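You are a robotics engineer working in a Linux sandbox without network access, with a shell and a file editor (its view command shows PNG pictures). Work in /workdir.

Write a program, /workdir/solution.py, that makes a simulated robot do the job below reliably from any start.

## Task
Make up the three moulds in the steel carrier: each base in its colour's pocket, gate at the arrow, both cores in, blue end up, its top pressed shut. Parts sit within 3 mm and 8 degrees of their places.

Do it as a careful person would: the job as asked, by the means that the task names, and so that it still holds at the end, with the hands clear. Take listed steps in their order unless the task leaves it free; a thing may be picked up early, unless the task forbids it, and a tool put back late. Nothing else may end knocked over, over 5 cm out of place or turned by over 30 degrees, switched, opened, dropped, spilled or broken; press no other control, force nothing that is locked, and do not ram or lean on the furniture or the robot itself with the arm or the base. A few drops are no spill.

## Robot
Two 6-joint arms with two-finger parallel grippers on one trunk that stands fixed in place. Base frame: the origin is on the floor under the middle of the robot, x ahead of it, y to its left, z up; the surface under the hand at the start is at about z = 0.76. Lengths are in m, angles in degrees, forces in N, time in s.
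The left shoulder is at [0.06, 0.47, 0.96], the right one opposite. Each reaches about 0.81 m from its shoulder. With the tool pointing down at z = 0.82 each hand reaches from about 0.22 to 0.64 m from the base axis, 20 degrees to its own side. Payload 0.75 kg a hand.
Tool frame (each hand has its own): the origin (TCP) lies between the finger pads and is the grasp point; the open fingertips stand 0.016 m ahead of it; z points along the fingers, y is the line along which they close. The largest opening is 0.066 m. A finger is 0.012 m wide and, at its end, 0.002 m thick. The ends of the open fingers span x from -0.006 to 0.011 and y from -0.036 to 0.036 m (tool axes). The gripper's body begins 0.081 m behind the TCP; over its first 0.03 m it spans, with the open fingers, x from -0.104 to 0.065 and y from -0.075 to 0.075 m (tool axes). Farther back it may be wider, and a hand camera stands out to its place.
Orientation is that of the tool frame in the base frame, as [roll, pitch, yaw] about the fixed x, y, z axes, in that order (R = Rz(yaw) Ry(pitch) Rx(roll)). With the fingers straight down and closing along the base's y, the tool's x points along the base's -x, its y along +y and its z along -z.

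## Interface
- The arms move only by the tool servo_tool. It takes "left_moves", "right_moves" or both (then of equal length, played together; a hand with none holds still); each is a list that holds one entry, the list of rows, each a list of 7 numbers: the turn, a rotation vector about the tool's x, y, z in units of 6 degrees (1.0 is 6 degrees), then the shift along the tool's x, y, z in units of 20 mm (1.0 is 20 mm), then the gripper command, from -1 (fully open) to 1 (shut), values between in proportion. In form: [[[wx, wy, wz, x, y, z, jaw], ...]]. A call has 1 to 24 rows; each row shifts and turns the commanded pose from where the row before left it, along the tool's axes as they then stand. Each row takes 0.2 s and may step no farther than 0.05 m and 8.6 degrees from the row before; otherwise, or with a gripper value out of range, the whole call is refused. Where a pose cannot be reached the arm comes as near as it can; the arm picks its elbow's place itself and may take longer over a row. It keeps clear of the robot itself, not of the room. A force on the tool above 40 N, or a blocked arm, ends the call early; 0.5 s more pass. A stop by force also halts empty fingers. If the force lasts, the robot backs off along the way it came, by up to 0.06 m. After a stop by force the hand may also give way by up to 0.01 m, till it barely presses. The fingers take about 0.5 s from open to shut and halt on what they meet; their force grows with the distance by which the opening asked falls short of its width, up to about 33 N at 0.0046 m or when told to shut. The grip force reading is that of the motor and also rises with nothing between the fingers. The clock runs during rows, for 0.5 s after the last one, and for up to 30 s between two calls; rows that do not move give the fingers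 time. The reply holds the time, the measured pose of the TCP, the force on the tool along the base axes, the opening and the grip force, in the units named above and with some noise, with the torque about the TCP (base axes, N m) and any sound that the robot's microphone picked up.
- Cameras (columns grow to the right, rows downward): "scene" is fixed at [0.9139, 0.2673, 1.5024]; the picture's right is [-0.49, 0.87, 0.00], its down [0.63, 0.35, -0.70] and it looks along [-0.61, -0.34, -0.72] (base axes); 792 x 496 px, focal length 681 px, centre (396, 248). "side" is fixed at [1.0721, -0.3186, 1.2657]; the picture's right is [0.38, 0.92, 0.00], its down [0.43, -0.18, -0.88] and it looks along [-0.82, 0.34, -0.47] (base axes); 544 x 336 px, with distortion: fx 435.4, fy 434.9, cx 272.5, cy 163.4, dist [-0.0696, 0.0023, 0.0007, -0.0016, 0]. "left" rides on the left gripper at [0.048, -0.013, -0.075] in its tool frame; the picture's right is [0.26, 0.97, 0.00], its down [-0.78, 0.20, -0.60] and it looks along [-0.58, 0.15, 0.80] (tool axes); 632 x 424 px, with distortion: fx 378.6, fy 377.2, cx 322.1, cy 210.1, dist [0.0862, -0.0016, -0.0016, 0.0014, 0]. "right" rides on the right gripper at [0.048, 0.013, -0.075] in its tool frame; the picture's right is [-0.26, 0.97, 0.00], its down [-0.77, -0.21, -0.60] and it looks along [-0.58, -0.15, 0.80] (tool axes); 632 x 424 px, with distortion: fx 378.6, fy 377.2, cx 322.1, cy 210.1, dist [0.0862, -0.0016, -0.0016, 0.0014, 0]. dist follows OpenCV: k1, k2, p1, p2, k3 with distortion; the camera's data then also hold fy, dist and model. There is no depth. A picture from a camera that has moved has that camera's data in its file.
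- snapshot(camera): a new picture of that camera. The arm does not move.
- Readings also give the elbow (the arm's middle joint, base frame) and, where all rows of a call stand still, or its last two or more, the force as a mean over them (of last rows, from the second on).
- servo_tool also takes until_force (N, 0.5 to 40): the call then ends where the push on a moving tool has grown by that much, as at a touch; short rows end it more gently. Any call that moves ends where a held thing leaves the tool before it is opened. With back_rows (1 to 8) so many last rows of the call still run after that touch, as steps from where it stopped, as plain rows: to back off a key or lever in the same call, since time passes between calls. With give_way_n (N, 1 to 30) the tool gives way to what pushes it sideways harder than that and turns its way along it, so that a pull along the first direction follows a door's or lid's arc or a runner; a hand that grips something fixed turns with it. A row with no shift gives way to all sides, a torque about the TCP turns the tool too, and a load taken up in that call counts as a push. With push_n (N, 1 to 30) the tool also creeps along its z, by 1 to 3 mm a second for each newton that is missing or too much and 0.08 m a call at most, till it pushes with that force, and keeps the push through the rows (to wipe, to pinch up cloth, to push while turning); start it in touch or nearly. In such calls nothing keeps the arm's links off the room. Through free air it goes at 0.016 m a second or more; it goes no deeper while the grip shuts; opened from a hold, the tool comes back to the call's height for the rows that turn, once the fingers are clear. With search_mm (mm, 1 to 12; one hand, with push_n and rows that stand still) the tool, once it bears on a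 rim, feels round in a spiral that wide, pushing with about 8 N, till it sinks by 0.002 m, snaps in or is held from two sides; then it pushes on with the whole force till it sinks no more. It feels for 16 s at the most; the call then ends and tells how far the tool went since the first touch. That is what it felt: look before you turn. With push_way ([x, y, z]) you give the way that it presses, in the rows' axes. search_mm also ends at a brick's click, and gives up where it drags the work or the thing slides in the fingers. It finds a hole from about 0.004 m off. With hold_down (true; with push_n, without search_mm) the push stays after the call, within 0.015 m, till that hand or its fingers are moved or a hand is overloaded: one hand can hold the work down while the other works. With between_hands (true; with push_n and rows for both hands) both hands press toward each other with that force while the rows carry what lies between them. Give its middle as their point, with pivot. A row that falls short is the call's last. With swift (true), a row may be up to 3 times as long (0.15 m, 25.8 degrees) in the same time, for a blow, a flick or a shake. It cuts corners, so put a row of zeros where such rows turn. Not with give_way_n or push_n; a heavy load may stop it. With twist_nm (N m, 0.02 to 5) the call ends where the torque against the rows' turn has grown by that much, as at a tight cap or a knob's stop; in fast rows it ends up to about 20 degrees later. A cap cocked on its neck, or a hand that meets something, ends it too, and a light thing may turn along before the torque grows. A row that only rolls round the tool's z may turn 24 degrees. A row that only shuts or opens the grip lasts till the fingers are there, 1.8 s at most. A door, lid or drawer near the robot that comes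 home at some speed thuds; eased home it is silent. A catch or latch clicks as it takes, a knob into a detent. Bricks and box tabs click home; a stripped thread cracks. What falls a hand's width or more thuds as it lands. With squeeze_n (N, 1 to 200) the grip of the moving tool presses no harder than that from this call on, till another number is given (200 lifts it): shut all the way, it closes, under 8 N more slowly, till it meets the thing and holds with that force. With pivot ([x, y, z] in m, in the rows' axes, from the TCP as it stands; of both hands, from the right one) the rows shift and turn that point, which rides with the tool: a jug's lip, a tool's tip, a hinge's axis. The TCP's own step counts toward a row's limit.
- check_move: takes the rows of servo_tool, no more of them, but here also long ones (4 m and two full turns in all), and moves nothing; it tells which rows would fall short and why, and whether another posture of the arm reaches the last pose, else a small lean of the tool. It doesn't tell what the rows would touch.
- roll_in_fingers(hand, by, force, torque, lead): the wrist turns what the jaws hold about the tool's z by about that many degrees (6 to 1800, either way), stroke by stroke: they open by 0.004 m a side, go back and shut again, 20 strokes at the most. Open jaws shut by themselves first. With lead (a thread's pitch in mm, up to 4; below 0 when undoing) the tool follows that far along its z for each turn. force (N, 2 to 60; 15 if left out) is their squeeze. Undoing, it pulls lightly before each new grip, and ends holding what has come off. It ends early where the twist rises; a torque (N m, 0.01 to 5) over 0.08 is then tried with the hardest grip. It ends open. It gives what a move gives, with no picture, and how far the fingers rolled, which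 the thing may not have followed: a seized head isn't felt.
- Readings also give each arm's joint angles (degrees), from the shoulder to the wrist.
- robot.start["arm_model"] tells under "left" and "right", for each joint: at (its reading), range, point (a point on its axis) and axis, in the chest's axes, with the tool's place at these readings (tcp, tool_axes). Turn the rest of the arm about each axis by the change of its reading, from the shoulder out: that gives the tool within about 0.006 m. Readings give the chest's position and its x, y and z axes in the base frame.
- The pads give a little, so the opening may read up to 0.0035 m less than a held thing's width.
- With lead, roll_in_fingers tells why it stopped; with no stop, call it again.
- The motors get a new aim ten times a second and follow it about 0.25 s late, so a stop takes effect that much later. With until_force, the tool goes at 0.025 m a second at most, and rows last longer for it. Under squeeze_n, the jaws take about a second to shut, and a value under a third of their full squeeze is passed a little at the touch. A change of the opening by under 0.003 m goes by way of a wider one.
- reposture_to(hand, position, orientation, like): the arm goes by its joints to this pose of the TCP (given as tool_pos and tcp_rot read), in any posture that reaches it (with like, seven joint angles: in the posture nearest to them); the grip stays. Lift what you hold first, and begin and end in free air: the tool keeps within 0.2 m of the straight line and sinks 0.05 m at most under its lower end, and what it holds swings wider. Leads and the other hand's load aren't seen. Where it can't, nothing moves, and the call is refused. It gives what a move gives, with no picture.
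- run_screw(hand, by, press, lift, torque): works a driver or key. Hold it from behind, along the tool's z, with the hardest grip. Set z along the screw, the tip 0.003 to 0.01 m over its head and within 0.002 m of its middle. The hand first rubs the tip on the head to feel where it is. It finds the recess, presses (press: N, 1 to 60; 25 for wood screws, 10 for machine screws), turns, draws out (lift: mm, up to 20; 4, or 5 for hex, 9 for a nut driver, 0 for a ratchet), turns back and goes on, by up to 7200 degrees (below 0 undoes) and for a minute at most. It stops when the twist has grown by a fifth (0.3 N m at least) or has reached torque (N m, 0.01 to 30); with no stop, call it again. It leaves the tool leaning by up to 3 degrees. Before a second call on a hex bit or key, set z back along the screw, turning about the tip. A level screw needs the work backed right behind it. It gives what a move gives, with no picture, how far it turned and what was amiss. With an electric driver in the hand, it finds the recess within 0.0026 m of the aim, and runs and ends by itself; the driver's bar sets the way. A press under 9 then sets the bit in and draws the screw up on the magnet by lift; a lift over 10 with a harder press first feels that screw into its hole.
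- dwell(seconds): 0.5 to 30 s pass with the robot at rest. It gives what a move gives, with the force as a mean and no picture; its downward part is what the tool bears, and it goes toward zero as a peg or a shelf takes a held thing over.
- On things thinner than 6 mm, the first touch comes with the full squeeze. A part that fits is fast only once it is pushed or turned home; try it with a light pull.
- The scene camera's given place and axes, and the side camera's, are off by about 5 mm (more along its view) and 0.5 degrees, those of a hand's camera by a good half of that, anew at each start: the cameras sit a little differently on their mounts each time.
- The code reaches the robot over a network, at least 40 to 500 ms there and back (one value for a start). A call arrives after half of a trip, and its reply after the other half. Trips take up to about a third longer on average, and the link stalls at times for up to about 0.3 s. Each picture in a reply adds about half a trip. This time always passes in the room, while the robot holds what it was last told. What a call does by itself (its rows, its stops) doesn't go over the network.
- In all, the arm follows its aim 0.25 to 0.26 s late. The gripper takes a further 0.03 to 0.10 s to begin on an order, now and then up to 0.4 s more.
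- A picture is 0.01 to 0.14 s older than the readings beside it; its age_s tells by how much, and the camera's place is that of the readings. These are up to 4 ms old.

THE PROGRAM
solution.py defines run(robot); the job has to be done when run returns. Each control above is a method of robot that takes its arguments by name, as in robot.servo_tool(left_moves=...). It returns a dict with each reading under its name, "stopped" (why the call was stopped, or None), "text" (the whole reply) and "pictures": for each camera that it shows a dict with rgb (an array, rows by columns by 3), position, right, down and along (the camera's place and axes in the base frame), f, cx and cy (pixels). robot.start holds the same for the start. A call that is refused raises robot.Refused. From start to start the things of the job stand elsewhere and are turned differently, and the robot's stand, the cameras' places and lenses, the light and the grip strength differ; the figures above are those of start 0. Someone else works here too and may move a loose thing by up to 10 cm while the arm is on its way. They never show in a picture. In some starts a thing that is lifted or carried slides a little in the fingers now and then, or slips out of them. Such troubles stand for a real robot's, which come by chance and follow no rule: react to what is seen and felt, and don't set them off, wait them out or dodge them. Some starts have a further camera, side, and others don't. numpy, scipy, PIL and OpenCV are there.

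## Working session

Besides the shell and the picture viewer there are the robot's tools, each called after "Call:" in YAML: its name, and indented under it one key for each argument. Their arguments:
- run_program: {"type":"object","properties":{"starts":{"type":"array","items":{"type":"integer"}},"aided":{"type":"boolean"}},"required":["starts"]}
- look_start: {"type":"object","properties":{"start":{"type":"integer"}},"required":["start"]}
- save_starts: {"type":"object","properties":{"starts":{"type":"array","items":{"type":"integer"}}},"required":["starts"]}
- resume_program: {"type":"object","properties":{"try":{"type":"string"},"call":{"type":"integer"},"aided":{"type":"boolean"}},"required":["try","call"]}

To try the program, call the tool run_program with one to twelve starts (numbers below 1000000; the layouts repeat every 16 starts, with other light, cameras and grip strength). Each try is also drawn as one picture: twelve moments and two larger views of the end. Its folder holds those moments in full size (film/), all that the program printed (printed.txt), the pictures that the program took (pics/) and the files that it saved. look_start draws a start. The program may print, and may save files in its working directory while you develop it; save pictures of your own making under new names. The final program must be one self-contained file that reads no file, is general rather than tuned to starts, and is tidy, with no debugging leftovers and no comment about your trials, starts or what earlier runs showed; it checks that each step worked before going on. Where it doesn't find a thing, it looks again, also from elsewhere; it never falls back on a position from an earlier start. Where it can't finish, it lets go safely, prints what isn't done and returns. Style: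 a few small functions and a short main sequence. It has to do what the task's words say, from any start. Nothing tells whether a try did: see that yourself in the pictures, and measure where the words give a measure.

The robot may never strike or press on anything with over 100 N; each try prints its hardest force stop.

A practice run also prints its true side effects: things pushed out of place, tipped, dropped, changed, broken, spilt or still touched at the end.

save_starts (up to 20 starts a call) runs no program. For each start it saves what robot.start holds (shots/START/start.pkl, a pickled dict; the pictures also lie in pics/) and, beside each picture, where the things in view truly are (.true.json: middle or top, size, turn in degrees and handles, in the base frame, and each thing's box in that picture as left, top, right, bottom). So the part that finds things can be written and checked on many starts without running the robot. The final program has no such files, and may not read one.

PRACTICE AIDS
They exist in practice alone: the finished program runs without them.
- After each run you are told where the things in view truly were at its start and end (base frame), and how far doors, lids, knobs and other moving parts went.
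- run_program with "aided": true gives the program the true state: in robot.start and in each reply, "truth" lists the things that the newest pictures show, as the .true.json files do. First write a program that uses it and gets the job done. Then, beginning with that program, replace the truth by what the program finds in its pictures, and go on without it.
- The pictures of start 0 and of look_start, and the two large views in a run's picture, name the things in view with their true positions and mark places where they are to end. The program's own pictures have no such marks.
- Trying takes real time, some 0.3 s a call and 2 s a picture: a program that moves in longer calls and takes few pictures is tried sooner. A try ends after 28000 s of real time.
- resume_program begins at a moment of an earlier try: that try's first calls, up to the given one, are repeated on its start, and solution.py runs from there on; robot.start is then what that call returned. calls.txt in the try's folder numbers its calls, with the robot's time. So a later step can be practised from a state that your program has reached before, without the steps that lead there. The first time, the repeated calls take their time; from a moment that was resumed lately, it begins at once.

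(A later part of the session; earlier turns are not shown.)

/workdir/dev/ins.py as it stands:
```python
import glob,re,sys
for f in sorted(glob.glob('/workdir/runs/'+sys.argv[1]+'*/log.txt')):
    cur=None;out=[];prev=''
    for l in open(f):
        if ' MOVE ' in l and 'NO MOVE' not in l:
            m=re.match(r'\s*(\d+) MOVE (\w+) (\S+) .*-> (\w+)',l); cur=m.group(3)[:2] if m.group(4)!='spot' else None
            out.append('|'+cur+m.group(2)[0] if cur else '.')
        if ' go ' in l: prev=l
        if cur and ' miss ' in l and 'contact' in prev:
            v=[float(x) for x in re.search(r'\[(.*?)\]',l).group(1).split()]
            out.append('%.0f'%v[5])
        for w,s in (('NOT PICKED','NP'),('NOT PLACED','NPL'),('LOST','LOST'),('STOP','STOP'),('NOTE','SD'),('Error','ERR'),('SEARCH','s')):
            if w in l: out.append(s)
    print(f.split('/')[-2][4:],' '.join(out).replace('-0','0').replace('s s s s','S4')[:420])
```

Call:
run_program:
  starts: [120,121,122,123,124,125,126,127,128,129,130,131]
  aided: true

```text
start 120: the program ran to its end; ended at 1072 s after 778 calls; force stops 0; side effects: none; picture: runs/029_start120/film.png
truly, at the start (base frame, m): steel mould carrier middle [0.451, 0.136, 0.767], turned -89.0 degrees; pink mould base middle [0.326, 0.21, 0.774], turned 167.0 degrees; broad blue-tipped core middle [0.476, -0.025, 0.781], turned -90.0 degrees; narrow blue-tipped core middle [0.436, -0.025, 0.781], turned -90.0 degrees; brown mould base middle [0.325, 0.119, 0.774], turned 72.0 degrees; broad blue-tipped core middle [0.514, -0.015, 0.776], turned 125.0 degrees; narrow blue-tipped core middle [0.436, -0.065, 0.781], turned -90.0 degrees; purple mould base middle [0.303, 0.349, 0.774], turned -90.0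 degrees; broad blue-tipped core middle [0.514, -0.148, 0.776], turned 57.0 degrees; narrow blue-tipped core middle [0.31, -0.106, 0.776], turned -49.0 degrees; pink mould top middle [0.43, -0.233, 0.77], turned -15.0 degrees; brown mould top middle [0.326, 0.034, 0.77], turned -78.0 degrees; purple mould top middle [0.333, -0.049, 0.77], turned -94.0 degrees; core stand middle [0.456, -0.065, 0.767], turned -90.0 degrees; bench scale tare button middle [0.584, -0.175, 0.779], slid to -0.0 (shut 0.0, open 0.002); wax ring middle [0.591, 0.09, 0.767], turned -104.0 degrees
truly, at the end (base frame, m): steel mould carrier middle [0.451, 0.137, 0.767], turned -89.0 degrees; pink mould base middle [0.445, 0.21, 0.78], turned -89.0 degrees; broad blue-tipped core middle [0.453, 0.137, 0.79], turned -89.0 degrees; narrow blue-tipped core middle [0.43, 0.21, 0.79], turned 91.0 degrees; brown mould base middle [0.446, 0.137, 0.78], turned -89.0 degrees; broad blue-tipped core middle [0.454, 0.063, 0.79], turned -87.0 degrees; narrow blue-tipped core middle [0.431, 0.136, 0.79], turned -89.0 degrees; purple mould base middle [0.448, 0.063, 0.78], turned -89.0 degrees; broad blue-tipped core middle [0.451, 0.21, 0.79], turned 91.0 degrees; narrow blue-tipped core middle [0.434, 0.063, 0.79], turned -88.0 degrees; pink mould top middle [0.445, 0.21, 0.802], turned -89.0 degrees; brown mould top middle [0.446, 0.137, 0.802], turned -89.0 degrees; purple mould top middle [0.448, 0.063, 0.802], turned -88.0 degrees; rubber stamp middle [0.59, -0.29, 0.796], turned -84.0 degrees; talc tin lid middle [0.595, 0.25, 0.778], turned -90.0 degrees; core stand middle [0.455, -0.065, 0.767], turned -89.0 degrees
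truly, parts that move: bench scale tare button slides from 0 (shut) to 2 (open) mm: -0 at the start, -0 to -0 on the way, -0 at the end
All three moulds are made up.
seated 12 cpu 69

start 121: the program ran to its end; ended at 1292 s after 705 calls; force stops 0; side effects: none; picture: runs/029_start121/film.png
truly, at the start (base frame, m): steel mould carrier middle [0.458, 0.16, 0.767], turned -83.0 degrees; pink mould base middle [0.309, 0.207, 0.774], turned -6.0 degrees; broad blue-tipped core middle [0.516, 0.001, 0.776], turned -131.0 degrees; narrow blue-tipped core middle [0.388, -0.076, 0.776], turned -59.0 degrees; brown mould base middle [0.326, 0.102, 0.774], turned -34.0 degrees; broad blue-tipped core middle [0.508, -0.058, 0.776], turned -122.0 degrees; narrow blue-tipped core middle [0.436, -0.065, 0.781], turned -90.0 degrees; purple mould base middle [0.345, 0.378, 0.774], turned -24.0 degrees; broad blue-tipped core middle [0.533, -0.098, 0.769], turned 86.0 degrees; narrow blue-tipped core middle [0.39, -0.108, 0.776], turned 73.0 degrees; pink mould top middle [0.404, -0.195, 0.77], turned -95.0 degrees; brown mould top middle [0.344, 0.006, 0.77], turned -90.0 degrees; purple mould top middle [0.326, -0.098, 0.77], turned 167.0 degrees; core stand middle [0.456, -0.065, 0.767], turned -90.0 degrees; wax ring middle [0.596, 0.131, 0.767], turned -82.0 degrees; wax ring middle [0.591, 0.09, 0.767], turned -104.0 degrees
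truly, at the end (base frame, m): steel mould carrier middle [0.459, 0.16, 0.767], turned -83.0 degrees; pink mould base middle [0.446, 0.234, 0.78], turned -83.0 degrees; broad blue-tipped core middle [0.461, 0.161, 0.79], turned -82.0 degrees; narrow blue-tipped core middle [0.43, 0.232, 0.79], turned 98.0 degrees; brown mould base middle [0.455, 0.161, 0.78], turned -83.0 degrees; broad blue-tipped core middle [0.452, 0.234, 0.79], turned -83.0 degrees; narrow blue-tipped core middle [0.45, 0.085, 0.79], turned -83.0 degrees; purple mould base middle [0.464, 0.087, 0.78], turned -83.0 degrees; broad blue-tipped core middle [0.471, 0.088, 0.79], turned 97.0 degrees; narrow blue-tipped core middle [0.441, 0.159, 0.79], turned 97.0 degrees; pink mould top middle [0.446, 0.234, 0.802], turned -83.0 degrees; brown mould top middle [0.455, 0.161, 0.802], turned -83.0 degrees; purple mould top middle [0.464, 0.087, 0.802], turned -83.0 degrees; power switch middle [0.545, 0.522, 0.964], turned to 90.0 degrees (shut 0.0, open 90.0); emergency stop middle [0.555, 0.513, 1.057], slid to 0.0 (shut 0.0, open 0.007); rubber stamp middle [0.59, -0.29, 0.796], turned -84.0 degrees
truly, parts that move: power switch turns from 0 (shut) to 90 (open) degrees: 90 at the start, 90 to 90 on the way, 90 at the end; emergency stop slides from 0 (shut) to 7 (open) mm: 0 at the start, 0 to 0 on the way, 0 at the end; bench scale tare button slides from 0 (shut) to 2 (open) mm: -0 at the start, -0 to -0 on the way, -0 at the end
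All three moulds are made up.
seated 12 cpu 104

start 122: the program ran to its end; ended at 1035 s after 684 calls; force stops 0; side effects: none; picture: runs/029_start122/film.png
truly, at the start (base frame, m): steel mould carrier middle [0.391, 0.107, 0.767], turned -90.0 degrees; pink mould base middle [0.272, 0.204, 0.774], turned -77.0 degrees; broad blue-tipped core middle [0.452, -0.059, 0.781], turned -97.0 degrees; narrow blue-tipped core middle [0.412, -0.054, 0.781], turned -97.0 degrees; brown mould base middle [0.278, 0.066, 0.774], turned 77.0 degrees; broad blue-tipped core middle [0.447, -0.099, 0.781], turned -97.0 degrees; narrow blue-tipped core middle [0.407, -0.094, 0.781], turned -97.0 degrees; purple mould base middle [0.342, 0.283, 0.774], turned -96.0 degrees; broad blue-tipped core middle [0.461, -0.241, 0.776], turned -112.0 degrees; narrow blue-tipped core middle [0.319, -0.18, 0.776], turned 2.0 degrees; pink mould top middle [0.337, -0.256, 0.77], turned -27.0 degrees; brown mould top middle [0.275, -0.023, 0.77], turned -92.0 degrees; purple mould top middle [0.306, -0.105, 0.77], turned -106.0 degrees; wax ring middle [0.546, 0.081, 0.767], turned -82.0 degrees; wax ring middle [0.541, 0.04, 0.767], turned -104.0 degrees; core stand middle [0.427, -0.096, 0.767], turned -97.0 degrees
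truly, at the end (base frame, m): steel mould carrier middle [0.391, 0.107, 0.767], turned -90.0 degrees; pink mould base middle [0.387, 0.182, 0.78], turned -90.0 degrees; broad blue-tipped core middle [0.393, 0.181, 0.79], turned -90.0 degrees; narrow blue-tipped core middle [0.372, 0.034, 0.79], turned -90.0 degrees; brown mould base middle [0.387, 0.108, 0.78], turned -90.0 degrees; broad blue-tipped core middle [0.392, 0.034, 0.79], turned -89.0 degrees; narrow blue-tipped core middle [0.372, 0.108, 0.79], turned 90.0 degrees; purple mould base middle [0.386, 0.034, 0.78], turned -90.0 degrees; broad blue-tipped core middle [0.393, 0.108, 0.79], turned 90.0 degrees; narrow blue-tipped core middle [0.372, 0.181, 0.79], turned 90.0 degrees; pink mould top middle [0.387, 0.182, 0.802], turned -90.0 degrees; brown mould top middle [0.387, 0.108, 0.802], turned -90.0 degrees; purple mould top middle [0.386, 0.034, 0.802], turned -90.0 degrees; rubber stamp middle [0.54, -0.34, 0.796], turned -84.0 degrees; bench scale tare button middle [0.534, -0.225, 0.779], slid to -0.0 (shut 0.0, open 0.002); core stand middle [0.426, -0.097, 0.767], turned -97.0 degrees
truly, parts that move: bench scale tare button slides from 0 (shut) to 2 (open) mm: -0 at the start, -0 to -0 on the way, -0 at the end
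All three moulds are made up.
seated 12 cpu 70

start 123: the program ran to its end; ended at 1252 s after 788 calls; force stops 0; side effects: none; picture: runs/029_start123/film.png
truly, at the start (base frame, m): steel mould carrier middle [0.411, 0.083, 0.767], turned -92.0 degrees; pink mould base middle [0.311, 0.181, 0.774], turned -1.0 degrees; broad blue-tipped core middle [0.469, -0.093, 0.776], turned -104.0 degrees; narrow blue-tipped core middle [0.386, -0.075, 0.781], turned -90.0 degrees; brown mould base middle [0.275, 0.057, 0.774], turned -92.0 degrees; broad blue-tipped core middle [0.426, -0.115, 0.781], turned -90.0 degrees; narrow blue-tipped core middle [0.386, -0.115, 0.781], turned -90.0 degrees; purple mould base middle [0.322, 0.282, 0.774], turned -64.0 degrees; broad blue-tipped core middle [0.47, -0.221, 0.776], turned 145.0 degrees; narrow blue-tipped core middle [0.419, -0.191, 0.766], turned 161.0 degrees; pink mould top middle [0.29, -0.202, 0.77], turned 145.0 degrees; brown mould top middle [0.287, -0.014, 0.77], turned -76.0 degrees; purple mould top middle [0.288, -0.107, 0.77], turned -106.0 degrees; wax ring middle [0.546, 0.081, 0.767], turned -82.0 degrees; wax ring middle [0.541, 0.04, 0.767], turned -104.0 degrees; core stand middle [0.406, -0.115, 0.767], turned -90.0 degrees
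truly, at the end (base frame, m): steel mould carrier middle [0.411, 0.083, 0.767], turned -92.0 degrees; pink mould base middle [0.409, 0.158, 0.78], turned -92.0 degrees; broad blue-tipped core middle [0.412, 0.084, 0.79], turned 87.0 degrees; narrow blue-tipped core middle [0.389, 0.01, 0.79], turned -91.0 degrees; brown mould base middle [0.406, 0.084, 0.78], turned -92.0 degrees; broad blue-tipped core middle [0.41, 0.009, 0.79], turned -92.0 degrees; narrow blue-tipped core middle [0.391, 0.085, 0.79], turned 88.0 degrees; purple mould base middle [0.404, 0.009, 0.78], turned -92.0 degrees; broad blue-tipped core middle [0.415, 0.157, 0.79], turned -92.0 degrees; narrow blue-tipped core middle [0.394, 0.158, 0.79], turned 88.0 degrees; pink mould top middle [0.409, 0.158, 0.802], turned -92.0 degrees; brown mould top middle [0.406, 0.084, 0.802], turned -93.0 degrees; purple mould top middle [0.404, 0.009, 0.802], turned -90.0 degrees; power switch middle [0.495, 0.472, 0.964], turned to 90.0 degrees (shut 0.0, open 90.0); rubber stamp middle [0.54, -0.34, 0.796], turned -84.0 degrees; core stand middle [0.406, -0.115, 0.767], turned -90.0 degrees
truly, parts that move: bench scale tare button slides from 0 (shut) to 2 (open) mm: -0 at the start, -0 to -0 on the way, -0 at the end; power switch turns from 0 (shut) to 90 (open) degrees: 90 at the start, 90 to 90 on the way, 90 at the end
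The brown top stands too high and is seated anew.
All three moulds are made up.
seated 12 cpu 105

start 124: the program ran to its end; ended at 941 s after 589 calls; force stops 0; side effects: none; picture: runs/029_start124/film.png
truly, at the start (base frame, m): steel mould carrier middle [0.448, 0.18, 0.767], turned -93.0 degrees; pink mould base middle [0.329, 0.196, 0.774], turned -83.0 degrees; broad blue-tipped core middle [0.476, -0.025, 0.781], turned -90.0 degrees; narrow blue-tipped core middle [0.406, -0.019, 0.776], turned 45.0 degrees; brown mould base middle [0.321, 0.11, 0.774], turned 157.0 degrees; broad blue-tipped core middle [0.403, 0.032, 0.776], turned -84.0 degrees; narrow blue-tipped core middle [0.436, -0.065, 0.781], turned -90.0 degrees; purple mould base middle [0.341, 0.276, 0.774], turned -77.0 degrees; broad blue-tipped core middle [0.476, -0.105, 0.781], turned -90.0 degrees; narrow blue-tipped core middle [0.329, -0.031, 0.776], turned -114.0 degrees; pink mould top middle [0.352, -0.267, 0.77], turned 89.0 degrees; brown mould top middle [0.317, 0.017, 0.77], turned -92.0 degrees; purple mould top middle [0.326, -0.102, 0.77], turned -103.0 degrees; core stand middle [0.456, -0.065, 0.767], turned -90.0 degrees; bench scale tare button middle [0.584, -0.175, 0.779], slid to -0.0 (shut 0.0, open 0.002); rubber stamp middle [0.59, -0.29, 0.796], turned -84.0 degrees
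truly, at the end (base frame, m): steel mould carrier middle [0.448, 0.18, 0.767], turned -93.0 degrees; pink mould base middle [0.447, 0.255, 0.78], turned -93.0 degrees; broad blue-tipped core middle [0.447, 0.107, 0.79], turned 87.0 degrees; narrow blue-tipped core middle [0.429, 0.181, 0.79], turned 87.0 degrees; brown mould base middle [0.444, 0.181, 0.78], turned -93.0 degrees; broad blue-tipped core middle [0.453, 0.254, 0.79], turned 87.0 degrees; narrow blue-tipped core middle [0.426, 0.108, 0.79], turned -93.0 degrees; purple mould base middle [0.441, 0.107, 0.78], turned -93.0 degrees; broad blue-tipped core middle [0.451, 0.18, 0.79], turned 87.0 degrees; narrow blue-tipped core middle [0.432, 0.255, 0.79], turned 86.0 degrees; pink mould top middle [0.447, 0.255, 0.802], turned -94.0 degrees; brown mould top middle [0.444, 0.181, 0.802], turned -93.0 degrees; purple mould top middle [0.441, 0.107, 0.802], turned -94.0 degrees; power switch middle [0.545, 0.522, 0.964], turned to 90.0 degrees (shut 0.0, open 90.0); emergency stop middle [0.555, 0.513, 1.057], slid to 0.0 (shut 0.0, open 0.007); rubber stamp middle [0.59, -0.29, 0.796], turned -84.0 degrees
truly, parts that move: bench scale tare button slides from 0 (shut) to 2 (open) mm: -0 at the start, -0 to -0 on the way, -0 at the end; power switch turns from 0 (shut) to 90 (open) degrees: 90 at the start, 90 to 90 on the way, 90 at the end; emergency stop slides from 0 (shut) to 7 (open) mm: 0 at the start, 0 to 0 on the way, 0 at the end; top unit drawer slides from 0 (shut) to 370 (open) mm: -0 at the start, -0 to -0 on the way, -0 at the end
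All three moulds are made up.
seated 12 cpu 54

start 125: the program ran to its end; ended at 1539 s after 893 calls; force stops 0; side effects: none; picture: runs/029_start125/film.png
truly, at the start (base frame, m): steel mould carrier middle [0.399, 0.126, 0.767], turned -93.0 degrees; pink mould base middle [0.279, 0.189, 0.774], turned -89.0 degrees; broad blue-tipped core middle [0.426, -0.075, 0.781], turned -90.0 degrees; narrow blue-tipped core middle [0.386, -0.075, 0.781], turned -90.0 degrees; brown mould base middle [0.284, 0.052, 0.774], turned -76.0 degrees; broad blue-tipped core middle [0.47, -0.059, 0.776], turned -98.0 degrees; narrow blue-tipped core middle [0.359, -0.02, 0.776], turned -134.0 degrees; purple mould base middle [0.319, 0.362, 0.774], turned -108.0 degrees; broad blue-tipped core middle [0.472, -0.116, 0.776], turned -74.0 degrees; narrow blue-tipped core middle [0.315, -0.157, 0.776], turned 96.0 degrees; pink mould top middle [0.299, -0.25, 0.77], turned -102.0 degrees; brown mould top middle [0.275, -0.042, 0.77], turned -85.0 degrees; purple mould top middle [0.318, -0.107, 0.77], turned -91.0 degrees; core stand middle [0.406, -0.115, 0.767], turned -90.0 degrees; bench scale tare button middle [0.534, -0.225, 0.779], slid to -0.0 (shut 0.0, open 0.002); rubber stamp middle [0.54, -0.34, 0.796], turned -84.0 degrees
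truly, at the end (base frame, m): steel mould carrier middle [0.398, 0.126, 0.767], turned -93.0 degrees; pink mould base middle [0.399, 0.2, 0.78], turned -93.0 degrees; broad blue-tipped core middle [0.404, 0.2, 0.79], turned 87.0 degrees; narrow blue-tipped core middle [0.375, 0.053, 0.79], turned -93.0 degrees; brown mould base middle [0.394, 0.127, 0.78], turned -93.0 degrees; broad blue-tipped core middle [0.396, 0.052, 0.79], turned -93.0 degrees; narrow blue-tipped core middle [0.379, 0.128, 0.79], turned 87.0 degrees; purple mould base middle [0.389, 0.053, 0.78], turned -93.0 degrees; broad blue-tipped core middle [0.4, 0.126, 0.79], turned -93.0 degrees; narrow blue-tipped core middle [0.384, 0.2, 0.79], turned -93.0 degrees; pink mould top middle [0.399, 0.2, 0.802], turned -93.0 degrees; brown mould top middle [0.394, 0.127, 0.802], turned -92.0 degrees; purple mould top middle [0.389, 0.053, 0.802], turned -91.0 degrees; power switch middle [0.495, 0.472, 0.964], turned to 90.0 degrees (shut 0.0, open 90.0); emergency stop middle [0.505, 0.463, 1.057], slid to 0.0 (shut 0.0, open 0.007); zero key middle [0.543, 0.513, 0.963], slid to -0.0 (shut 0.0, open 0.002)
truly, parts that move: bench scale tare button slides from 0 (shut) to 2 (open) mm: -0 at the start, -0 to -0 on the way, -0 at the end; power switch turns from 0 (shut) to 90 (open) degrees: 90 at the start, 90 to 90 on the way, 90 at the end; emergency stop slides from 0 (shut) to 7 (open) mm: 0 at the start, 0 to 0 on the way, 0 at the end; zero key slides from 0 (shut) to 2 (open) mm: -0 at the start, -0 to -0 on the way, -0 at the end
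The pink top slipped out of the fingers and has to be found again.
The pink top slipped out of the fingers and has to be found again.
The brown top stands too high and is seated anew.
All three moulds are made up.
seated 12 cpu 94

start 126: the program ran to its end; ended at 1451 s after 821 calls; force stops 0; side effects: none; picture: runs/029_start126/film.png
truly, at the start (base frame, m): steel mould carrier middle [0.458, 0.136, 0.767], turned -88.0 degrees; pink mould base middle [0.338, 0.19, 0.774], turned 11.0 degrees; broad blue-tipped core middle [0.466, -0.032, 0.781], turned -89.0 degrees; narrow blue-tipped core middle [0.426, -0.032, 0.781], turned -89.0 degrees; brown mould base middle [0.335, 0.095, 0.774], turned -99.0 degrees; broad blue-tipped core middle [0.514, -0.048, 0.776], turned -20.0 degrees; narrow blue-tipped core middle [0.426, -0.072, 0.781], turned -89.0 degrees; purple mould base middle [0.458, 0.357, 0.774], turned -73.0 degrees; broad blue-tipped core middle [0.511, -0.194, 0.776], turned -149.0 degrees; narrow blue-tipped core middle [0.474, -0.172, 0.776], turned -108.0 degrees; pink mould top middle [0.423, -0.227, 0.77], turned -84.0 degrees; brown mould top middle [0.356, 0.023, 0.77], turned -84.0 degrees; purple mould top middle [0.357, -0.102, 0.77], turned 4.0 degrees; core stand middle [0.446, -0.072, 0.767], turned -89.0 degrees; bench scale tare button middle [0.584, -0.175, 0.779], slid to -0.0 (shut 0.0, open 0.002); rubber stamp middle [0.59, -0.29, 0.796], turned -84.0 degrees
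truly, at the end (base frame, m): steel mould carrier middle [0.458, 0.136, 0.767], turned -88.0 degrees; pink mould base middle [0.451, 0.211, 0.78], turned -88.0 degrees; broad blue-tipped core middle [0.458, 0.211, 0.79], turned 92.0 degrees; narrow blue-tipped core middle [0.439, 0.136, 0.79], turned -88.0 degrees; brown mould base middle [0.454, 0.137, 0.78], turned -88.0 degrees; broad blue-tipped core middle [0.462, 0.063, 0.79], turned 92.0 degrees; narrow blue-tipped core middle [0.436, 0.211, 0.79], turned 92.0 degrees; purple mould base middle [0.456, 0.063, 0.78], turned -88.0 degrees; broad blue-tipped core middle [0.46, 0.137, 0.79], turned -88.0 degrees; narrow blue-tipped core middle [0.441, 0.062, 0.79], turned -88.0 degrees; pink mould top middle [0.451, 0.211, 0.802], turned -89.0 degrees; brown mould top middle [0.454, 0.137, 0.802], turned -88.0 degrees; purple mould top middle [0.456, 0.063, 0.802], turned -88.0 degrees; rubber stamp middle [0.59, -0.29, 0.796], turned -84.0 degrees; core stand middle [0.445, -0.07, 0.767], turned -89.0 degrees; talc tin lid middle [0.595, 0.25, 0.778], turned -90.0 degrees
truly, parts that move: bench scale tare button slides from 0 (shut) to 2 (open) mm: -0 at the start, -0 to -0 on the way, -0 at the end; power switch turns from 0 (shut) to 90 (open) degrees: 90 at the start, 90 to 90 on the way, 90 at the end
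All three moulds are made up.
seated 12 cpu 104

start 127: the program ran to its end; ended at 1010 s after 650 calls; force stops 0; side effects: none; picture: runs/029_start127/film.png
truly, at the start (base frame, m): steel mould carrier middle [0.503, 0.205, 0.767], turned -94.0 degrees; pink mould base middle [0.383, 0.267, 0.774], turned -83.0 degrees; broad blue-tipped core middle [0.564, 0.052, 0.776], turned 42.0 degrees; narrow blue-tipped core middle [0.38, 0.036, 0.776], turned 157.0 degrees; brown mould base middle [0.381, 0.157, 0.774], turned -95.0 degrees; broad blue-tipped core middle [0.526, -0.015, 0.781], turned -90.0 degrees; narrow blue-tipped core middle [0.349, 0.036, 0.776], turned -7.0 degrees; purple mould base middle [0.442, 0.406, 0.774], turned 91.0 degrees; broad blue-tipped core middle [0.53, -0.122, 0.776], turned -32.0 degrees; narrow blue-tipped core middle [0.536, -0.175, 0.776], turned -89.0 degrees; pink mould top middle [0.399, -0.14, 0.77], turned -97.0 degrees; brown mould top middle [0.394, 0.09, 0.77], turned -94.0 degrees; purple mould top middle [0.379, -0.031, 0.77], turned -86.0 degrees; core stand middle [0.506, -0.015, 0.767], turned -90.0 degrees; bench scale tare button middle [0.634, -0.125, 0.779], slid to -0.0 (shut 0.0, open 0.002); rubber stamp middle [0.64, -0.24, 0.796], turned -84.0 degrees
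truly, at the end (base frame, m): steel mould carrier middle [0.503, 0.204, 0.767], turned -94.0 degrees; pink mould base middle [0.504, 0.278, 0.78], turned -94.0 degrees; broad blue-tipped core middle [0.499, 0.13, 0.79], turned 86.0 degrees; narrow blue-tipped core middle [0.484, 0.205, 0.79], turned 86.0 degrees; brown mould base middle [0.499, 0.204, 0.78], turned -94.0 degrees; broad blue-tipped core middle [0.51, 0.277, 0.79], turned -94.0 degrees; narrow blue-tipped core middle [0.479, 0.131, 0.79], turned 86.0 degrees; purple mould base middle [0.494, 0.13, 0.78], turned -94.0 degrees; broad blue-tipped core middle [0.505, 0.203, 0.79], turned -94.0 degrees; narrow blue-tipped core middle [0.49, 0.278, 0.79], turned 86.0 degrees; pink mould top middle [0.504, 0.278, 0.802], turned -95.0 degrees; brown mould top middle [0.499, 0.204, 0.802], turned -94.0 degrees; purple mould top middle [0.494, 0.13, 0.802], turned -94.0 degrees; power switch middle [0.595, 0.572, 0.964], turned to 90.0 degrees (shut 0.0, open 90.0); emergency stop middle [0.605, 0.563, 1.057], slid to 0.0 (shut 0.0, open 0.007); talc tin lid middle [0.645, 0.3, 0.778], turned -90.0 degrees
truly, parts that move: bench scale tare button slides from 0 (shut) to 2 (open) mm: -0 at the start, -0 to -0 on the way, -0 at the end; power switch turns from 0 (shut) to 90 (open) degrees: 90 at the start, 90 to 90 on the way, 90 at the end; emergency stop slides from 0 (shut) to 7 (open) mm: 0 at the start, 0 to 0 on the way, 0 at the end; top unit drawer slides from 0 (shut) to 370 (open) mm: -0 at the start, -0 to -0 on the way, -0 at the end
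All three moulds are made up.
seated 12 cpu 68

start 128: the program ran to its end; ended at 1215 s after 736 calls; force stops 0; side effects: none; picture: runs/029_start128/film.png
truly, at the start (base frame, m): steel mould carrier middle [0.496, 0.126, 0.767], turned -89.0 degrees; pink mould base middle [0.379, 0.142, 0.774], turned 63.0 degrees; broad blue-tipped core middle [0.526, -0.075, 0.781], turned -90.0 degrees; narrow blue-tipped core middle [0.486, -0.075, 0.781], turned -90.0 degrees; brown mould base middle [0.386, 0.068, 0.774], turned -90.0 degrees; broad blue-tipped core middle [0.569, -0.142, 0.776], turned 137.0 degrees; narrow blue-tipped core middle [0.486, -0.115, 0.781], turned -90.0 degrees; purple mould base middle [0.389, 0.263, 0.774], turned -100.0 degrees; broad blue-tipped core middle [0.535, -0.303, 0.776], turned -128.0 degrees; narrow blue-tipped core middle [0.44, -0.047, 0.776], turned -11.0 degrees; pink mould top middle [0.459, -0.266, 0.77], turned -105.0 degrees; brown mould top middle [0.374, -0.028, 0.77], turned 20.0 degrees; purple mould top middle [0.382, -0.122, 0.77], turned -94.0 degrees; core stand middle [0.506, -0.115, 0.767], turned -90.0 degrees; bench scale tare button middle [0.634, -0.225, 0.779], slid to -0.0 (shut 0.0, open 0.002); rubber stamp middle [0.64, -0.34, 0.796], turned -84.0 degrees
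truly, at the end (base frame, m): steel mould carrier middle [0.496, 0.126, 0.767], turned -89.0 degrees; pink mould base middle [0.49, 0.2, 0.78], turned -89.0 degrees; broad blue-tipped core middle [0.498, 0.125, 0.79], turned -88.0 degrees; narrow blue-tipped core middle [0.475, 0.2, 0.79], turned 91.0 degrees; brown mould base middle [0.492, 0.125, 0.78], turned -89.0 degrees; broad blue-tipped core middle [0.499, 0.053, 0.79], turned -89.0 degrees; narrow blue-tipped core middle [0.478, 0.052, 0.79], turned -89.0 degrees; purple mould base middle [0.493, 0.053, 0.78], turned -89.0 degrees; broad blue-tipped core middle [0.496, 0.2, 0.79], turned 91.0 degrees; narrow blue-tipped core middle [0.477, 0.125, 0.79], turned 92.0 degrees; pink mould top middle [0.49, 0.2, 0.802], turned -89.0 degrees; brown mould top middle [0.492, 0.125, 0.802], turned -88.0 degrees; purple mould top middle [0.493, 0.053, 0.802], turned -89.0 degrees; power switch middle [0.595, 0.472, 0.964], turned to 90.0 degrees (shut 0.0, open 90.0); emergency stop middle [0.605, 0.463, 1.057], slid to 0.0 (shut 0.0, open 0.007); core stand middle [0.506, -0.115, 0.767], turned -90.0 degrees
truly, parts that move: bench scale tare button slides from 0 (shut) to 2 (open) mm: -0 at the start, -0 to -0 on the way, -0 at the end; power switch turns from 0 (shut) to 90 (open) degrees: 90 at the start, 90 to 90 on the way, 90 at the end; emergency stop slides from 0 (shut) to 7 (open) mm: 0 at the start, 0 to 0 on the way, 0 at the end
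All three moulds are made up.
seated 12 cpu 86

start 129: the program ran to its end; ended at 1032 s after 692 calls; force stops 0; side effects: none; picture: runs/029_start129/film.png
truly, at the start (base frame, m): steel mould carrier middle [0.443, 0.195, 0.767], turned -89.0 degrees; pink mould base middle [0.332, 0.181, 0.774], turned -90.0 degrees; broad blue-tipped core middle [0.505, 0.026, 0.776], turned -139.0 degrees; narrow blue-tipped core middle [0.294, -0.037, 0.776], turned 83.0 degrees; brown mould base middle [0.324, 0.11, 0.774], turned -94.0 degrees; broad blue-tipped core middle [0.476, -0.065, 0.781], turned -90.0 degrees; narrow blue-tipped core middle [0.436, -0.065, 0.781], turned -90.0 degrees; purple mould base middle [0.442, 0.365, 0.774], turned 55.0 degrees; broad blue-tipped core middle [0.519, -0.171, 0.776], turned 24.0 degrees; narrow blue-tipped core middle [0.457, -0.185, 0.776], turned 120.0 degrees; pink mould top middle [0.391, -0.195, 0.77], turned 117.0 degrees; brown mould top middle [0.318, 0.041, 0.77], turned 80.0 degrees; purple mould top middle [0.428, 0.043, 0.77], turned -90.0 degrees; wax ring middle [0.596, 0.131, 0.767], turned -82.0 degrees; wax ring middle [0.591, 0.09, 0.767], turned -104.0 degrees; talc tin lid middle [0.595, 0.25, 0.778], turned -90.0 degrees
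truly, at the end (base frame, m): steel mould carrier middle [0.443, 0.195, 0.767], turned -89.0 degrees; pink mould base middle [0.437, 0.27, 0.78], turned -89.0 degrees; broad blue-tipped core middle [0.446, 0.122, 0.79], turned -88.0 degrees; narrow blue-tipped core middle [0.425, 0.195, 0.79], turned -89.0 degrees; brown mould base middle [0.439, 0.196, 0.78], turned -89.0 degrees; broad blue-tipped core middle [0.445, 0.196, 0.79], turned 91.0 degrees; narrow blue-tipped core middle [0.422, 0.269, 0.79], turned -89.0 degrees; purple mould base middle [0.44, 0.122, 0.78], turned -89.0 degrees; broad blue-tipped core middle [0.443, 0.27, 0.79], turned 91.0 degrees; narrow blue-tipped core middle [0.425, 0.122, 0.79], turned -88.0 degrees; pink mould top middle [0.437, 0.27, 0.802], turned -89.0 degrees; brown mould top middle [0.439, 0.196, 0.802], turned -88.0 degrees; purple mould top middle [0.44, 0.122, 0.802], turned -89.0 degrees; power switch middle [0.545, 0.522, 0.964], turned to 90.0 degrees (shut 0.0, open 90.0); emergency stop middle [0.555, 0.513, 1.057], slid to 0.0 (shut 0.0, open 0.007); rubber stamp middle [0.59, -0.29, 0.796], turned -84.0 degrees
truly, parts that move: power switch turns from 0 (shut) to 90 (open) degrees: 90 at the start, 90 to 90 on the way, 90 at the end; emergency stop slides from 0 (shut) to 7 (open) mm: 0 at the start, 0 to 0 on the way, 0 at the end; bench scale tare button slides from 0 (shut) to 2 (open) mm: -0 at the start, -0 to -0 on the way, -0 at the end
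All three moulds are made up.
seated 12 cpu 65

start 130: the program ran to its end; ended at 1094 s after 768 calls; force stops 0; side effects: none; picture: runs/029_start130/film.png
truly, at the start (base frame, m): steel mould carrier middle [0.407, 0.102, 0.767], turned 83.0 degrees; pink mould base middle [0.267, 0.152, 0.774], turned -74.0 degrees; broad blue-tipped core middle [0.447, -0.074, 0.781], turned -95.0 degrees; narrow blue-tipped core middle [0.351, -0.055, 0.776], turned 48.0 degrees; brown mould base middle [0.289, 0.067, 0.774], turned -84.0 degrees; broad blue-tipped core middle [0.444, -0.114, 0.781], turned -95.0 degrees; narrow blue-tipped core middle [0.344, -0.145, 0.776], turned 98.0 degrees; purple mould base middle [0.27, 0.251, 0.774], turned 79.0 degrees; broad blue-tipped core middle [0.39, -0.234, 0.776], turned 48.0 degrees; narrow blue-tipped core middle [0.346, -0.197, 0.776], turned 174.0 degrees; pink mould top middle [0.286, -0.214, 0.77], turned 1.0 degrees; brown mould top middle [0.277, -0.031, 0.77], turned -81.0 degrees; purple mould top middle [0.264, -0.112, 0.77], turned -99.0 degrees; core stand middle [0.424, -0.112, 0.767], turned -95.0 degrees; bench scale tare button middle [0.534, -0.225, 0.779], slid to -0.0 (shut 0.0, open 0.002); rubber stamp middle [0.54, -0.34, 0.796], turned -84.0 degrees
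truly, at the end (base frame, m): steel mould carrier middle [0.407, 0.102, 0.767], turned 83.0 degrees; pink mould base middle [0.401, 0.028, 0.78], turned 83.0 degrees; broad blue-tipped core middle [0.395, 0.029, 0.79], turned -96.0 degrees; narrow blue-tipped core middle [0.425, 0.1, 0.79], turned 83.0 degrees; brown mould base middle [0.41, 0.102, 0.78], turned 83.0 degrees; broad blue-tipped core middle [0.412, 0.175, 0.79], turned -97.0 degrees; narrow blue-tipped core middle [0.434, 0.173, 0.79], turned -97.0 degrees; purple mould base middle [0.419, 0.175, 0.78], turned 83.0 degrees; broad blue-tipped core middle [0.404, 0.102, 0.79], turned -97.0 degrees; narrow blue-tipped core middle [0.415, 0.026, 0.79], turned -97.0 degrees; pink mould top middle [0.401, 0.028, 0.802], turned 83.0 degrees; brown mould top middle [0.41, 0.102, 0.802], turned 83.0 degrees; purple mould top middle [0.419, 0.175, 0.802], turned 83.0 degrees; rubber stamp middle [0.54, -0.34, 0.796], turned -84.0 degrees; core stand middle [0.423, -0.112, 0.767], turned -95.0 degrees; bench scale tare button middle [0.534, -0.225, 0.779], slid to -0.0 (shut 0.0, open 0.002)
truly, parts that move: bench scale tare button slides from 0 (shut) to 2 (open) mm: -0 at the start, -0 to -0 on the way, -0 at the end; power switch turns from 0 (shut) to 90 (open) degrees: 90 at the start, 90 to 90 on the way, 90 at the end
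The brown top slipped out of the fingers and has to be found again.
All three moulds are made up.
seated 12 cpu 72

start 131: the program ran to its end; ended at 1269 s after 836 calls; force stops 0; side effects: none; picture: runs/029_start131/film.png
truly, at the start (base frame, m): steel mould carrier middle [0.422, 0.131, 0.767], turned -91.0 degrees; pink mould base middle [0.324, 0.158, 0.774], turned 165.0 degrees; broad blue-tipped core middle [0.426, -0.075, 0.781], turned -90.0 degrees; narrow blue-tipped core middle [0.386, -0.075, 0.781], turned -90.0 degrees; brown mould base middle [0.319, 0.01, 0.774], turned -77.0 degrees; broad blue-tipped core middle [0.471, -0.088, 0.776], turned -71.0 degrees; narrow blue-tipped core middle [0.317, -0.066, 0.776], turned -75.0 degrees; purple mould base middle [0.279, 0.327, 0.774], turned -62.0 degrees; broad blue-tipped core middle [0.414, -0.229, 0.776], turned -79.0 degrees; narrow blue-tipped core middle [0.455, -0.22, 0.776], turned 156.0 degrees; pink mould top middle [0.289, -0.234, 0.77], turned 121.0 degrees; brown mould top middle [0.239, -0.024, 0.77], turned 8.0 degrees; purple mould top middle [0.306, -0.146, 0.77], turned -81.0 degrees; bench scale tare button middle [0.534, -0.225, 0.779], slid to -0.0 (shut 0.0, open 0.002); rubber stamp middle [0.54, -0.34, 0.796], turned -84.0 degrees; core stand middle [0.406, -0.115, 0.767], turned -90.0 degrees
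truly, at the end (base frame, m): steel mould carrier middle [0.422, 0.131, 0.767], turned -91.0 degrees; pink mould base middle [0.418, 0.205, 0.78], turned -90.0 degrees; broad blue-tipped core middle [0.423, 0.132, 0.79], turned -90.0 degrees; narrow blue-tipped core middle [0.401, 0.058, 0.79], turned -90.0 degrees; brown mould base middle [0.417, 0.132, 0.78], turned -91.0 degrees; broad blue-tipped core middle [0.423, 0.058, 0.79], turned 90.0 degrees; narrow blue-tipped core middle [0.403, 0.205, 0.79], turned 90.0 degrees; purple mould base middle [0.416, 0.058, 0.78], turned -91.0 degrees; broad blue-tipped core middle [0.424, 0.205, 0.79], turned -90.0 degrees; narrow blue-tipped core middle [0.402, 0.132, 0.79], turned -91.0 degrees; pink mould top middle [0.418, 0.205, 0.802], turned -90.0 degrees; brown mould top middle [0.417, 0.132, 0.802], turned -90.0 degrees; purple mould top middle [0.416, 0.058, 0.802], turned -90.0 degrees; power switch middle [0.495, 0.472, 0.964], turned to 90.0 degrees (shut 0.0, open 90.0); emergency stop middle [0.505, 0.463, 1.057], slid to 0.0 (shut 0.0, open 0.007); zero key middle [0.543, 0.513, 0.963], slid to -0.0 (shut 0.0, open 0.002)
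truly, parts that move: bench scale tare button slides from 0 (shut) to 2 (open) mm: -0 at the start, -0 to -0 on the way, -0 at the end; power switch turns from 0 (shut) to 90 (open) degrees: 90 at the start, 90 to 90 on the way, 90 at the end; emergency stop slides from 0 (shut) to 7 (open) mm: 0 at the start, 0 to 0 on the way, 0 at the end; zero key slides from 0 (shut) to 2 (open) mm: -0 at the start, -0 to -0 on the way, -0 at the end; top unit drawer slides from 0 (shut) to 370 (open) mm: -0 at the start, -0 to -0 on the way, -0 at the end
The purple top slipped out of the fingers and has to be found again.
The brown top stands too high and is seated anew.
All three moulds are made up.
seated 12 cpu 69
```

```bash
cd /workdir; python3 dev/ins.py 029; grep -h "PRESS top" runs/029*/log.txt | awk '{print $5,$7}' | sort -k2 -n | tr '\n' ';'; echo; grep -H "PRESS base" runs/029*/log.txt | grep -v True | cut -c1-150; grep -H "TEXT" runs/029*/log.txt | cut -c1-160 | head
```

```text
start120 s |bal 6 0 |bal 0 |bal 1 |nal 16 16 16 15 15 15 12 0 |nal 0 |brl 14 0 . |nal 0 . |brl 0 . |brl 0 |tol 1 |tol 0 . |tol 0
start121 s s s |bal 0 |bal 0 |bal 0 |nal 17 0 |brl 0 |nal 12 10 0 . |nal 1 . |brl 0 . . |brl 0 |tol 1 |tol 0 . |tol -1
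start122 |bal 0 |bal 1 |bal 0 |nar 17 0 |brr 1 . |nal 16 0 . |brl 1 . |nal 1 . |brl 1 |tol 0 |tor 0 . |tol 0
start123 |bal 4 1 |bal 1 |bal 0 |brr LOST 15 0 |nar -1 |nar 14 -1 . |brl 0 . |brl 0 . NP . |nal 0 |tol 1 |tor 13 2 2 . |tol 0
start124 |bal 1 |bal 1 |bal 1 |brl 0 |nal 0 |nal 0 |nal 0 . |brl 0 . |brl 13 0 |tol 1 |tol 1 . |tol 0
start125 |bal 1 |bal 0 |bal 1 |nal 0 |nar 18 0 |brl 15 14 -1 . |nal 0 . |brl 15 0 |brr 7 0 |tol 1 |tor 2 . |tol STOP SD NPL S4 . NPL s . NP . NP . NP . NPL s |tol STOP SD NPL S4 s |tol 0
start126 |bal 0 |bal LOST 0 |bal 0 . |brl 0 . |nal NP |nal 0 |nal LOST LOST NP |nal 0 . |brl 0 . |nal 16 16 15 14 -1 . LOST NP s . |brl NP |brl 0 |tol 1 . |tol 1 . |tol LOST NP |tol 0
start127 S4 s |bal 0 |bal 8 2 |bal 1 |nal 1 |nal 0 |brl 16 15 6 . |brl 1 . |nal 0 . |brl 16 1 |tol 1 |tol 0 . LOST NP s |tol 2
start128 |bal 0 |bal 0 |bal 0 |nal 0 . |nal 0 . |nal 15 9 -1 . |brl 0 . |brl 9 0 . |brl 0 |tol 0 . |tol 0 . |tol 0
start129 s |bal 1 |bal 0 |bal 0 |nal 1 |brl 16 0 . |nal 0 . |brl 2 . |brl 16 1 . |nal 0 |tol 1 |tol 1 . |tol 1
start130 |bal 8 0 |bal 1 |bal 7 0 |brr 0 |nal 0 . |brl 0 . |nal 0 . |brl 1 . |nal 0 |tol STOP SD NPL s |tol 0 |tor 1 |tol 1
start131 |bal 7 8 1 |bal 1 |bal 1 |nal -2 |nal 0 |brl 13 1 . |brl 0 . |nal 0 . |brl 0 |tol 1 . |tol 1 . STOP NPL s . |tol 0
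True -0.17;True -0.15;True -0.14;True -0.13;True -0.04;True -0.04;True -0.01;True 0.00;True 0.00;True 0.02;True 0.02;True 0.03;True 0.04;True 0.04;True 0.05;True 0.06;True 0.07;True 0.07;True 0.09;True 0.10;True 0.11;True 0.12;True 0.12;True 0.13;True 0.15;True 0.23;True 0.23;True 0.23;True 0.24;True 0.29;True 0.33;True 0.43;True 0.48;True 0.54;True 0.56;True 0.58;False 1.20;False 1.40;False 1.54;
runs/029_start123/log.txt:1134    TEXT left hand out of reach, approached as far as the arm can: row 1 (row 1: the arm can't take that pose from this posture; s
runs/029_start125/log.txt:1435    TEXT left hand out of reach, approached as far as the arm can: row 1 (row 1: the arm can't take that pose from this posture; s
```

```bash
cd /workdir; grep -nE "MOVE|PLACED|PICKED|STOP|NEW|LOST|identify|NOTE" runs/029_start125/log.txt | awk -F: '$1>880' | cut -c1-190 | head -60; sed -n 1428,1440p runs/029_start125/log.txt | cut -c1-330; sed -n 1130,1138p runs/029_start123/log.txt | cut -c1-330
```

```text
907:1137   NOT PLACED top/pi [ 301.1 -170.4   32.2] y-150 t90 s0.00 [ 0.1  0.2  0.2  0.9  0.3  0.1] TRUE tilt 90 yaw 29.0 z 32
912:1149     NEW top/pi [ 302.9 -169.4   32.8] y-151 t90 s1.00
913:1149 MOVE right top/pi [ 302.9 -169.4   32.8] y-151 t90 s1.00 -> spot [ 270.   38.] cost 4.41 tilt 45 45 w46 q [  53.  -33.   76.   63.   47. -119.] cpu 4.3
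916:1157     identify top/pi [ 302.6 -170.4   31.4] y29 t90 s0.99 
917:1157   NOT PICKED
918:1157 MOVE right top/pi [ 302.6 -170.4   31.4] y29 t90 s0.99 -> spot [ 270.   66.] cost 4.53 tilt 40 50 w46 q [  54.  -29.   70.   68.   49. -121.] cpu 3.9
921:1170     identify top/pi [ 302.8 -169.3   31.7] y-151 t90 s0.99 
922:1170   NOT PICKED
923:1170 MOVE right top/pi [ 302.8 -169.3   31.7] y-151 t90 s0.99 -> spot [288. -18.] cost 4.41 tilt 50 40 w46 q [  48.  -38.   84.   58.   46. -120.] cpu 4.3
926:1184     identify top/pi [ 302.9 -170.1   31.8] y29 t90 s0.98 
927:1184   NOT PICKED
928:1184 MOVE right top/pi [ 302.9 -170.1   31.8] y29 t90 s0.98 -> spot [ 270.   66.] cost 4.53 tilt 40 50 w46 q [  54.  -29.   70.   68.   49. -121.] cpu 4.4
931:1198     identify top/pi [ 303.  -169.5   31.8] y29 t90 s0.99 
964:1236   NOT PLACED top/pi [ 268.7   67.9   10.8] y30 t0 s0.00 [ 0.5  0.1 -0.1 -0.2  2.4  0.8] TRUE tilt 0 yaw 28.0 z 10
970:1251     NEW top/pi [ 270.3   69.3    9.8] y29 t0 s1.00
971:1251 MOVE left top/pi [ 270.3   69.3    9.8] y29 t0 s1.00 -> pink [ 395.5  202. ] cost 1.02 tilt 0 0 w46 q [-40. -51.  89.   2.  50. 142.] cpu 0.0
974:1254     identify top/pi [ 270.3   69.6    9.7] y29 t0 s0.99 
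994:1281    STOP stopped in row 1 (left hand): the held thing left the tool; the commanded pose is now the measured one
997:1281   NOTE set_down instead
1001:1286   NOT PLACED top/pi [ 393.   132.7   63.3] y-92 t0 s0.00 [ 0.2 -0.2 -0.2 69.9  0.2 21.1] TRUE tilt 0 yaw -93.0 z 63 rel [ -4. -68.] est [ -2.6 -69.8] z 63.3
1017:1315 MOVE left top/pi [ 392.5  133.8   63.6] y-92 t0 s1.00 -> pink [ 396.   202.3] cost 1.01 tilt 0 0 w46 q [-40. -51.  89.   2.  50. 141.] cpu 0.0
1020:1325     identify top/pi [ 392.7  133.8   63.5] y-92 t0 s0.99 same
1078:1376   PLACED top/pi [ 396.2  203.    42.2] y-92 t0 s1.00 in pink [ 0.   0.   0.  -0.   0.1  0.2] TRUE tilt 0 yaw -93.0 z 42 rel [ 0.  0.] est [ 0.2  0. ] z 42.2
1079:1376 NO MOVE
1096:1397     identify top/br [ 391.5  129.9   43.5] y-92 t0 s1.00 in brown same
1164:1495 NO MOVE
```

```bash
cd /workdir; for s in 123 125; do grep -B9 -A7 "TEXT" runs/029_start$s/log.txt | cut -c1-250; echo; done; grep -nE "MOVE|PLACED|PICKED|STOP|NEW|LOST|NOTE" runs/029_start125/log.txt | awk -F: '$1>780 && $1<908' | cut -c1-190
```

```text
1122     go l z55.4 err [ 0.9  0.3 -0.3] 0.2 F [ 2.  -3.4  6.1] w45.5 contact
1123     push 10 tip [ 402.7   84.2   37.9] moved [-0.4  0.  -0.  -0.4  0.2  0.7] F [ 7.5 -9.1  6.8] M [ 0.  -0.1  0.2] dq [-0.1 -0.1 -0.  -0.   0.7 -0.2]
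1125     push 20 tip [ 402.2   84.3   37.8] moved [-0.1  0.1 -0.  -0.5 -0.1  0.1] F [ 10.4 -11.9  11.7] M [ 0.  -0.5  0.4] dq [-0.1  1.1  0.4 -0.2  1.  -0.2]
1126     go l z58.3 err [ 0.6 -0.4  2.9] 0.2 F [ 1.7 -3.2 -4.3] w45.5 contact
1127     go l z59.4 err [-0.4  0.2 -0.8] 0.1 F [-6.   7.8  0. ] w45.5 
1128     go l z59.4 err [-0.4 -0.  -0.9] 0.3 F [-6.6  7.3 -0.4] w45.5 
1130     go l z55.4 err [-0.5  0.1 -0.1] 0.2 F [ 0.3 -1.2  2.9] w45.5 contact
1131     push 10 tip [ 402.3   84.4   37.8] moved [-0.3  0.3 -0.   0.6 -0.5  1. ] F [ 9.7 -9.4  7.3] M [ 2.3  1.9 -0.5] dq [-0.  -0.1 -0.1 -0.3  0.7 -0.1]
1132     push 20 tip [ 402.3   84.5   37.7] moved [-0.1  0.1 -0.  -0.  -0.1  0.1] F [ 10.4 -11.9  13.6] M [ 2.2  1.  -0.7] dq [-0.   1.1  0.4 -0.4  1.  -0.1]
1134    TEXT left hand out of reach, approached as far as the arm can: row 1 (row 1: the arm can't take that pose from this posture; short by 0.0 m and 4.0 degrees)
1134     jaw 55.8 -> 55.5 F0
1136     go l z84.4 err [-1.4  1.4  5.1] 4.6 F [ 1.3 -2.1 -3.1] w55.5 
1138     go l z106.4 err [-6.   6.4 -2.9] 2.6 F [-4.5  5.  -0.3] w65.9 
1138   look 171 cast 0.89[-0.2  0.1 -0. ] babr 0.94[-0.1  0.4 -0.1] nabl 0.96[-0.1  0.5 -0.1] brbl 0.97[-0.1  0.3 -0.1] tobr 0.98[-0.1  0.4 -0.1]
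1148     go l z220.0 err [ -9.1  11.6 -16.9] 2.7 F [ 5.5 -2.6  0.1] w65.9 
1159     go r z108.7 err [ 1.3  1.  -0.5] 0.3 F [ -8.8 -12.   -1.7] w65.8 
1159   look 172 cast 0.70[-1.  -0.9  1.2] bapu 0.89[-0.9 -1.   1.4] brbl 0.94[-0.9 -1.1  1.3] nabl 0.95[-0.9 -1.   1.4] topu 0.98[-0.5 -1.   2.1]

1422     go l z55.7 err [ 0.6 -0.8  0.2] 0.4 F [ 0.9 -2.7  2.5] w45.1 contact
1423     push 10 tip [ 392.   128.9   37.9] moved [-0.1  0.  -0.  -0.5  0.2  1.5] F [ 0.6 -1.9  3.5] M [-1.5 -1.9 -0.1] dq [-0.  -0.3  0.3 -0.1  0.5  0.1]
1425     push 20 tip [ 391.6  128.9   37.6] moved [-0.1 -0.1  0.  -0.3 -0.1  0.3] F [ 7.2 -7.7 17.7] M [ 3.3  1.2 -0.1] dq [-0.   0.8  0.8 -0.3  0.7 -0. ]
1426     go l z58.1 err [ 0.4 -0.1 -1.5] 0.1 F [-0.3  0.1 -5. ] w45.1 contact
1427     go l z59.7 err [ 1.   0.4 -1.1] 0.1 F [ 0.1 -0.5 -4.8] w45.1 
1429     go l z59.7 err [ 0.4 -0.1 -0.3] 0.1 F [ 1.7 -0.6 -4.4] w45.1 
1430     go l z55.7 err [ 0.3 -0.1 -0.1] 0.2 F [ 1.7 -1.2  0.4] w45.1 contact
1431     push 10 tip [ 391.8  128.8   37.8] moved [-0.1 -0.1  0.1 -0.3 -0.5  1.4] F [ 3.5 -2.4  6.7] M [ 2.9  0.5 -0.3] dq [-0.  -0.3  0.3 -0.4  0.2 -0. ]
1433     push 20 tip [ 391.7  128.9   37.6] moved [-0.1 -0.1 -0.1 -0.1 -0.1  0.2] F [ 2.7 -1.4 15.1] M [ 2.2 -3.5 -0.8] dq [-0.1  0.7  0.9 -0.5  0.3 -0.1]
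1435    TEXT left hand out of reach, approached as far as the arm can: row 1 (row 1: the arm can't take that pose from this posture; short by 0.0 m and 3.0 degrees)
1435     jaw 55.8 -> 55.4 F0
1437     go l z84.4 err [-3.1  0.9  3.2] 3.3 F [ 0.6 -0.5 -4.4] w55.4 
1439     go l z103.8 err [-4.9  2.2  2.1] 2.8 F [-4.   3.5 -0.4] w65.9 
1439   look 198 cast 0.91[-0. -0.  0.] babr 0.98[-0.1 -0.1  0. ] nabl 0.99[-0.1 -0.2  0. ] brbl 0.85[-0.1 -0.1  0. ] tobr 0.99[-0.2 -0.2 -0. ]
1441     go l z109.0 err [-6.1  0.4 -3.3] 2.2 F [-3.9  7.9 -1.1] w65.9 
1441   look 199 cast 0.95[-0.3 -0.1 -0.3] bapu 0.96[-0.3  0.  -0.2] nabl 0.85[-0.3  0.  -0.2] brbl 0.95[-0.3  0.  -0.2] topu 0.98[-0.2  0.1  0.2]
1443     jaw 0.0 -> 0.0 F26

795: 971   PLACED top/pu [ 388.3   54.4   43.1] y-92 t0 s0.96 in purple [-0.1  0.   0.2  0.2  0.1  0.6] TRUE tilt 0 yaw -93.0 z 43 rel [ 0.  0.] est [ 0.1 -0.2] z 43.1
796: 971 MOVE right top/pi [ 299.9 -248.8   10.1] y-101 t0 s1.00 -> spot [ 286. -174.] cost 3.92 tilt 0 0 w46 q [ 53. -54. 103.  -0.  41. -73.] cpu 0.2
829:1018   PLACED top/pi [ 287.7 -174.5   10.4] y30 t0 s1.00 [-0.3 -0.   0.   1.2 -1.3  0.4] TRUE tilt 0 yaw 29.0 z 10
830:1018 MOVE left top/pi [ 287.7 -174.5   10.4] y30 t0 s1.00 -> pink [ 395.4  201.4] cost 2.24 tilt 25 25 w46 q [-34. -36.  66. -10.  81. -29.] cpu 0.0
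852:1061    STOP stopped in row 2 (left hand): the held thing left the tool; the commanded pose is now the measured one
856:1061   NOTE set_down instead
860:1066   NOT PLACED top/pi [ 290.2 -176.6   95.7] y30 t1 s0.00 [ -0.9  -1.2 122.7 382.  -89.6  53.7] TRUE tilt 0 yaw 30.0 z 48 rel [-110. -376.] est [-105.2 -378. ] z 95.7
874:1091     NEW top/pi [ 339.6 -112.1   17.7] y52 t178 s0.84
875:1091 MOVE right top/pi [ 339.6 -112.1   17.7] y52 t178 s0.84 -> spot [ 307.  -178.7] cost 8.10 tilt 43 45 w46 q [  28.  -50.  107.   60.   55. -144.] cpu 4.1
907:1137   NOT PLACED top/pi [ 301.1 -170.4   32.2] y-150 t90 s0.00 [ 0.1  0.2  0.2  0.9  0.3  0.1] TRUE tilt 90 yaw 29.0 z 32
```

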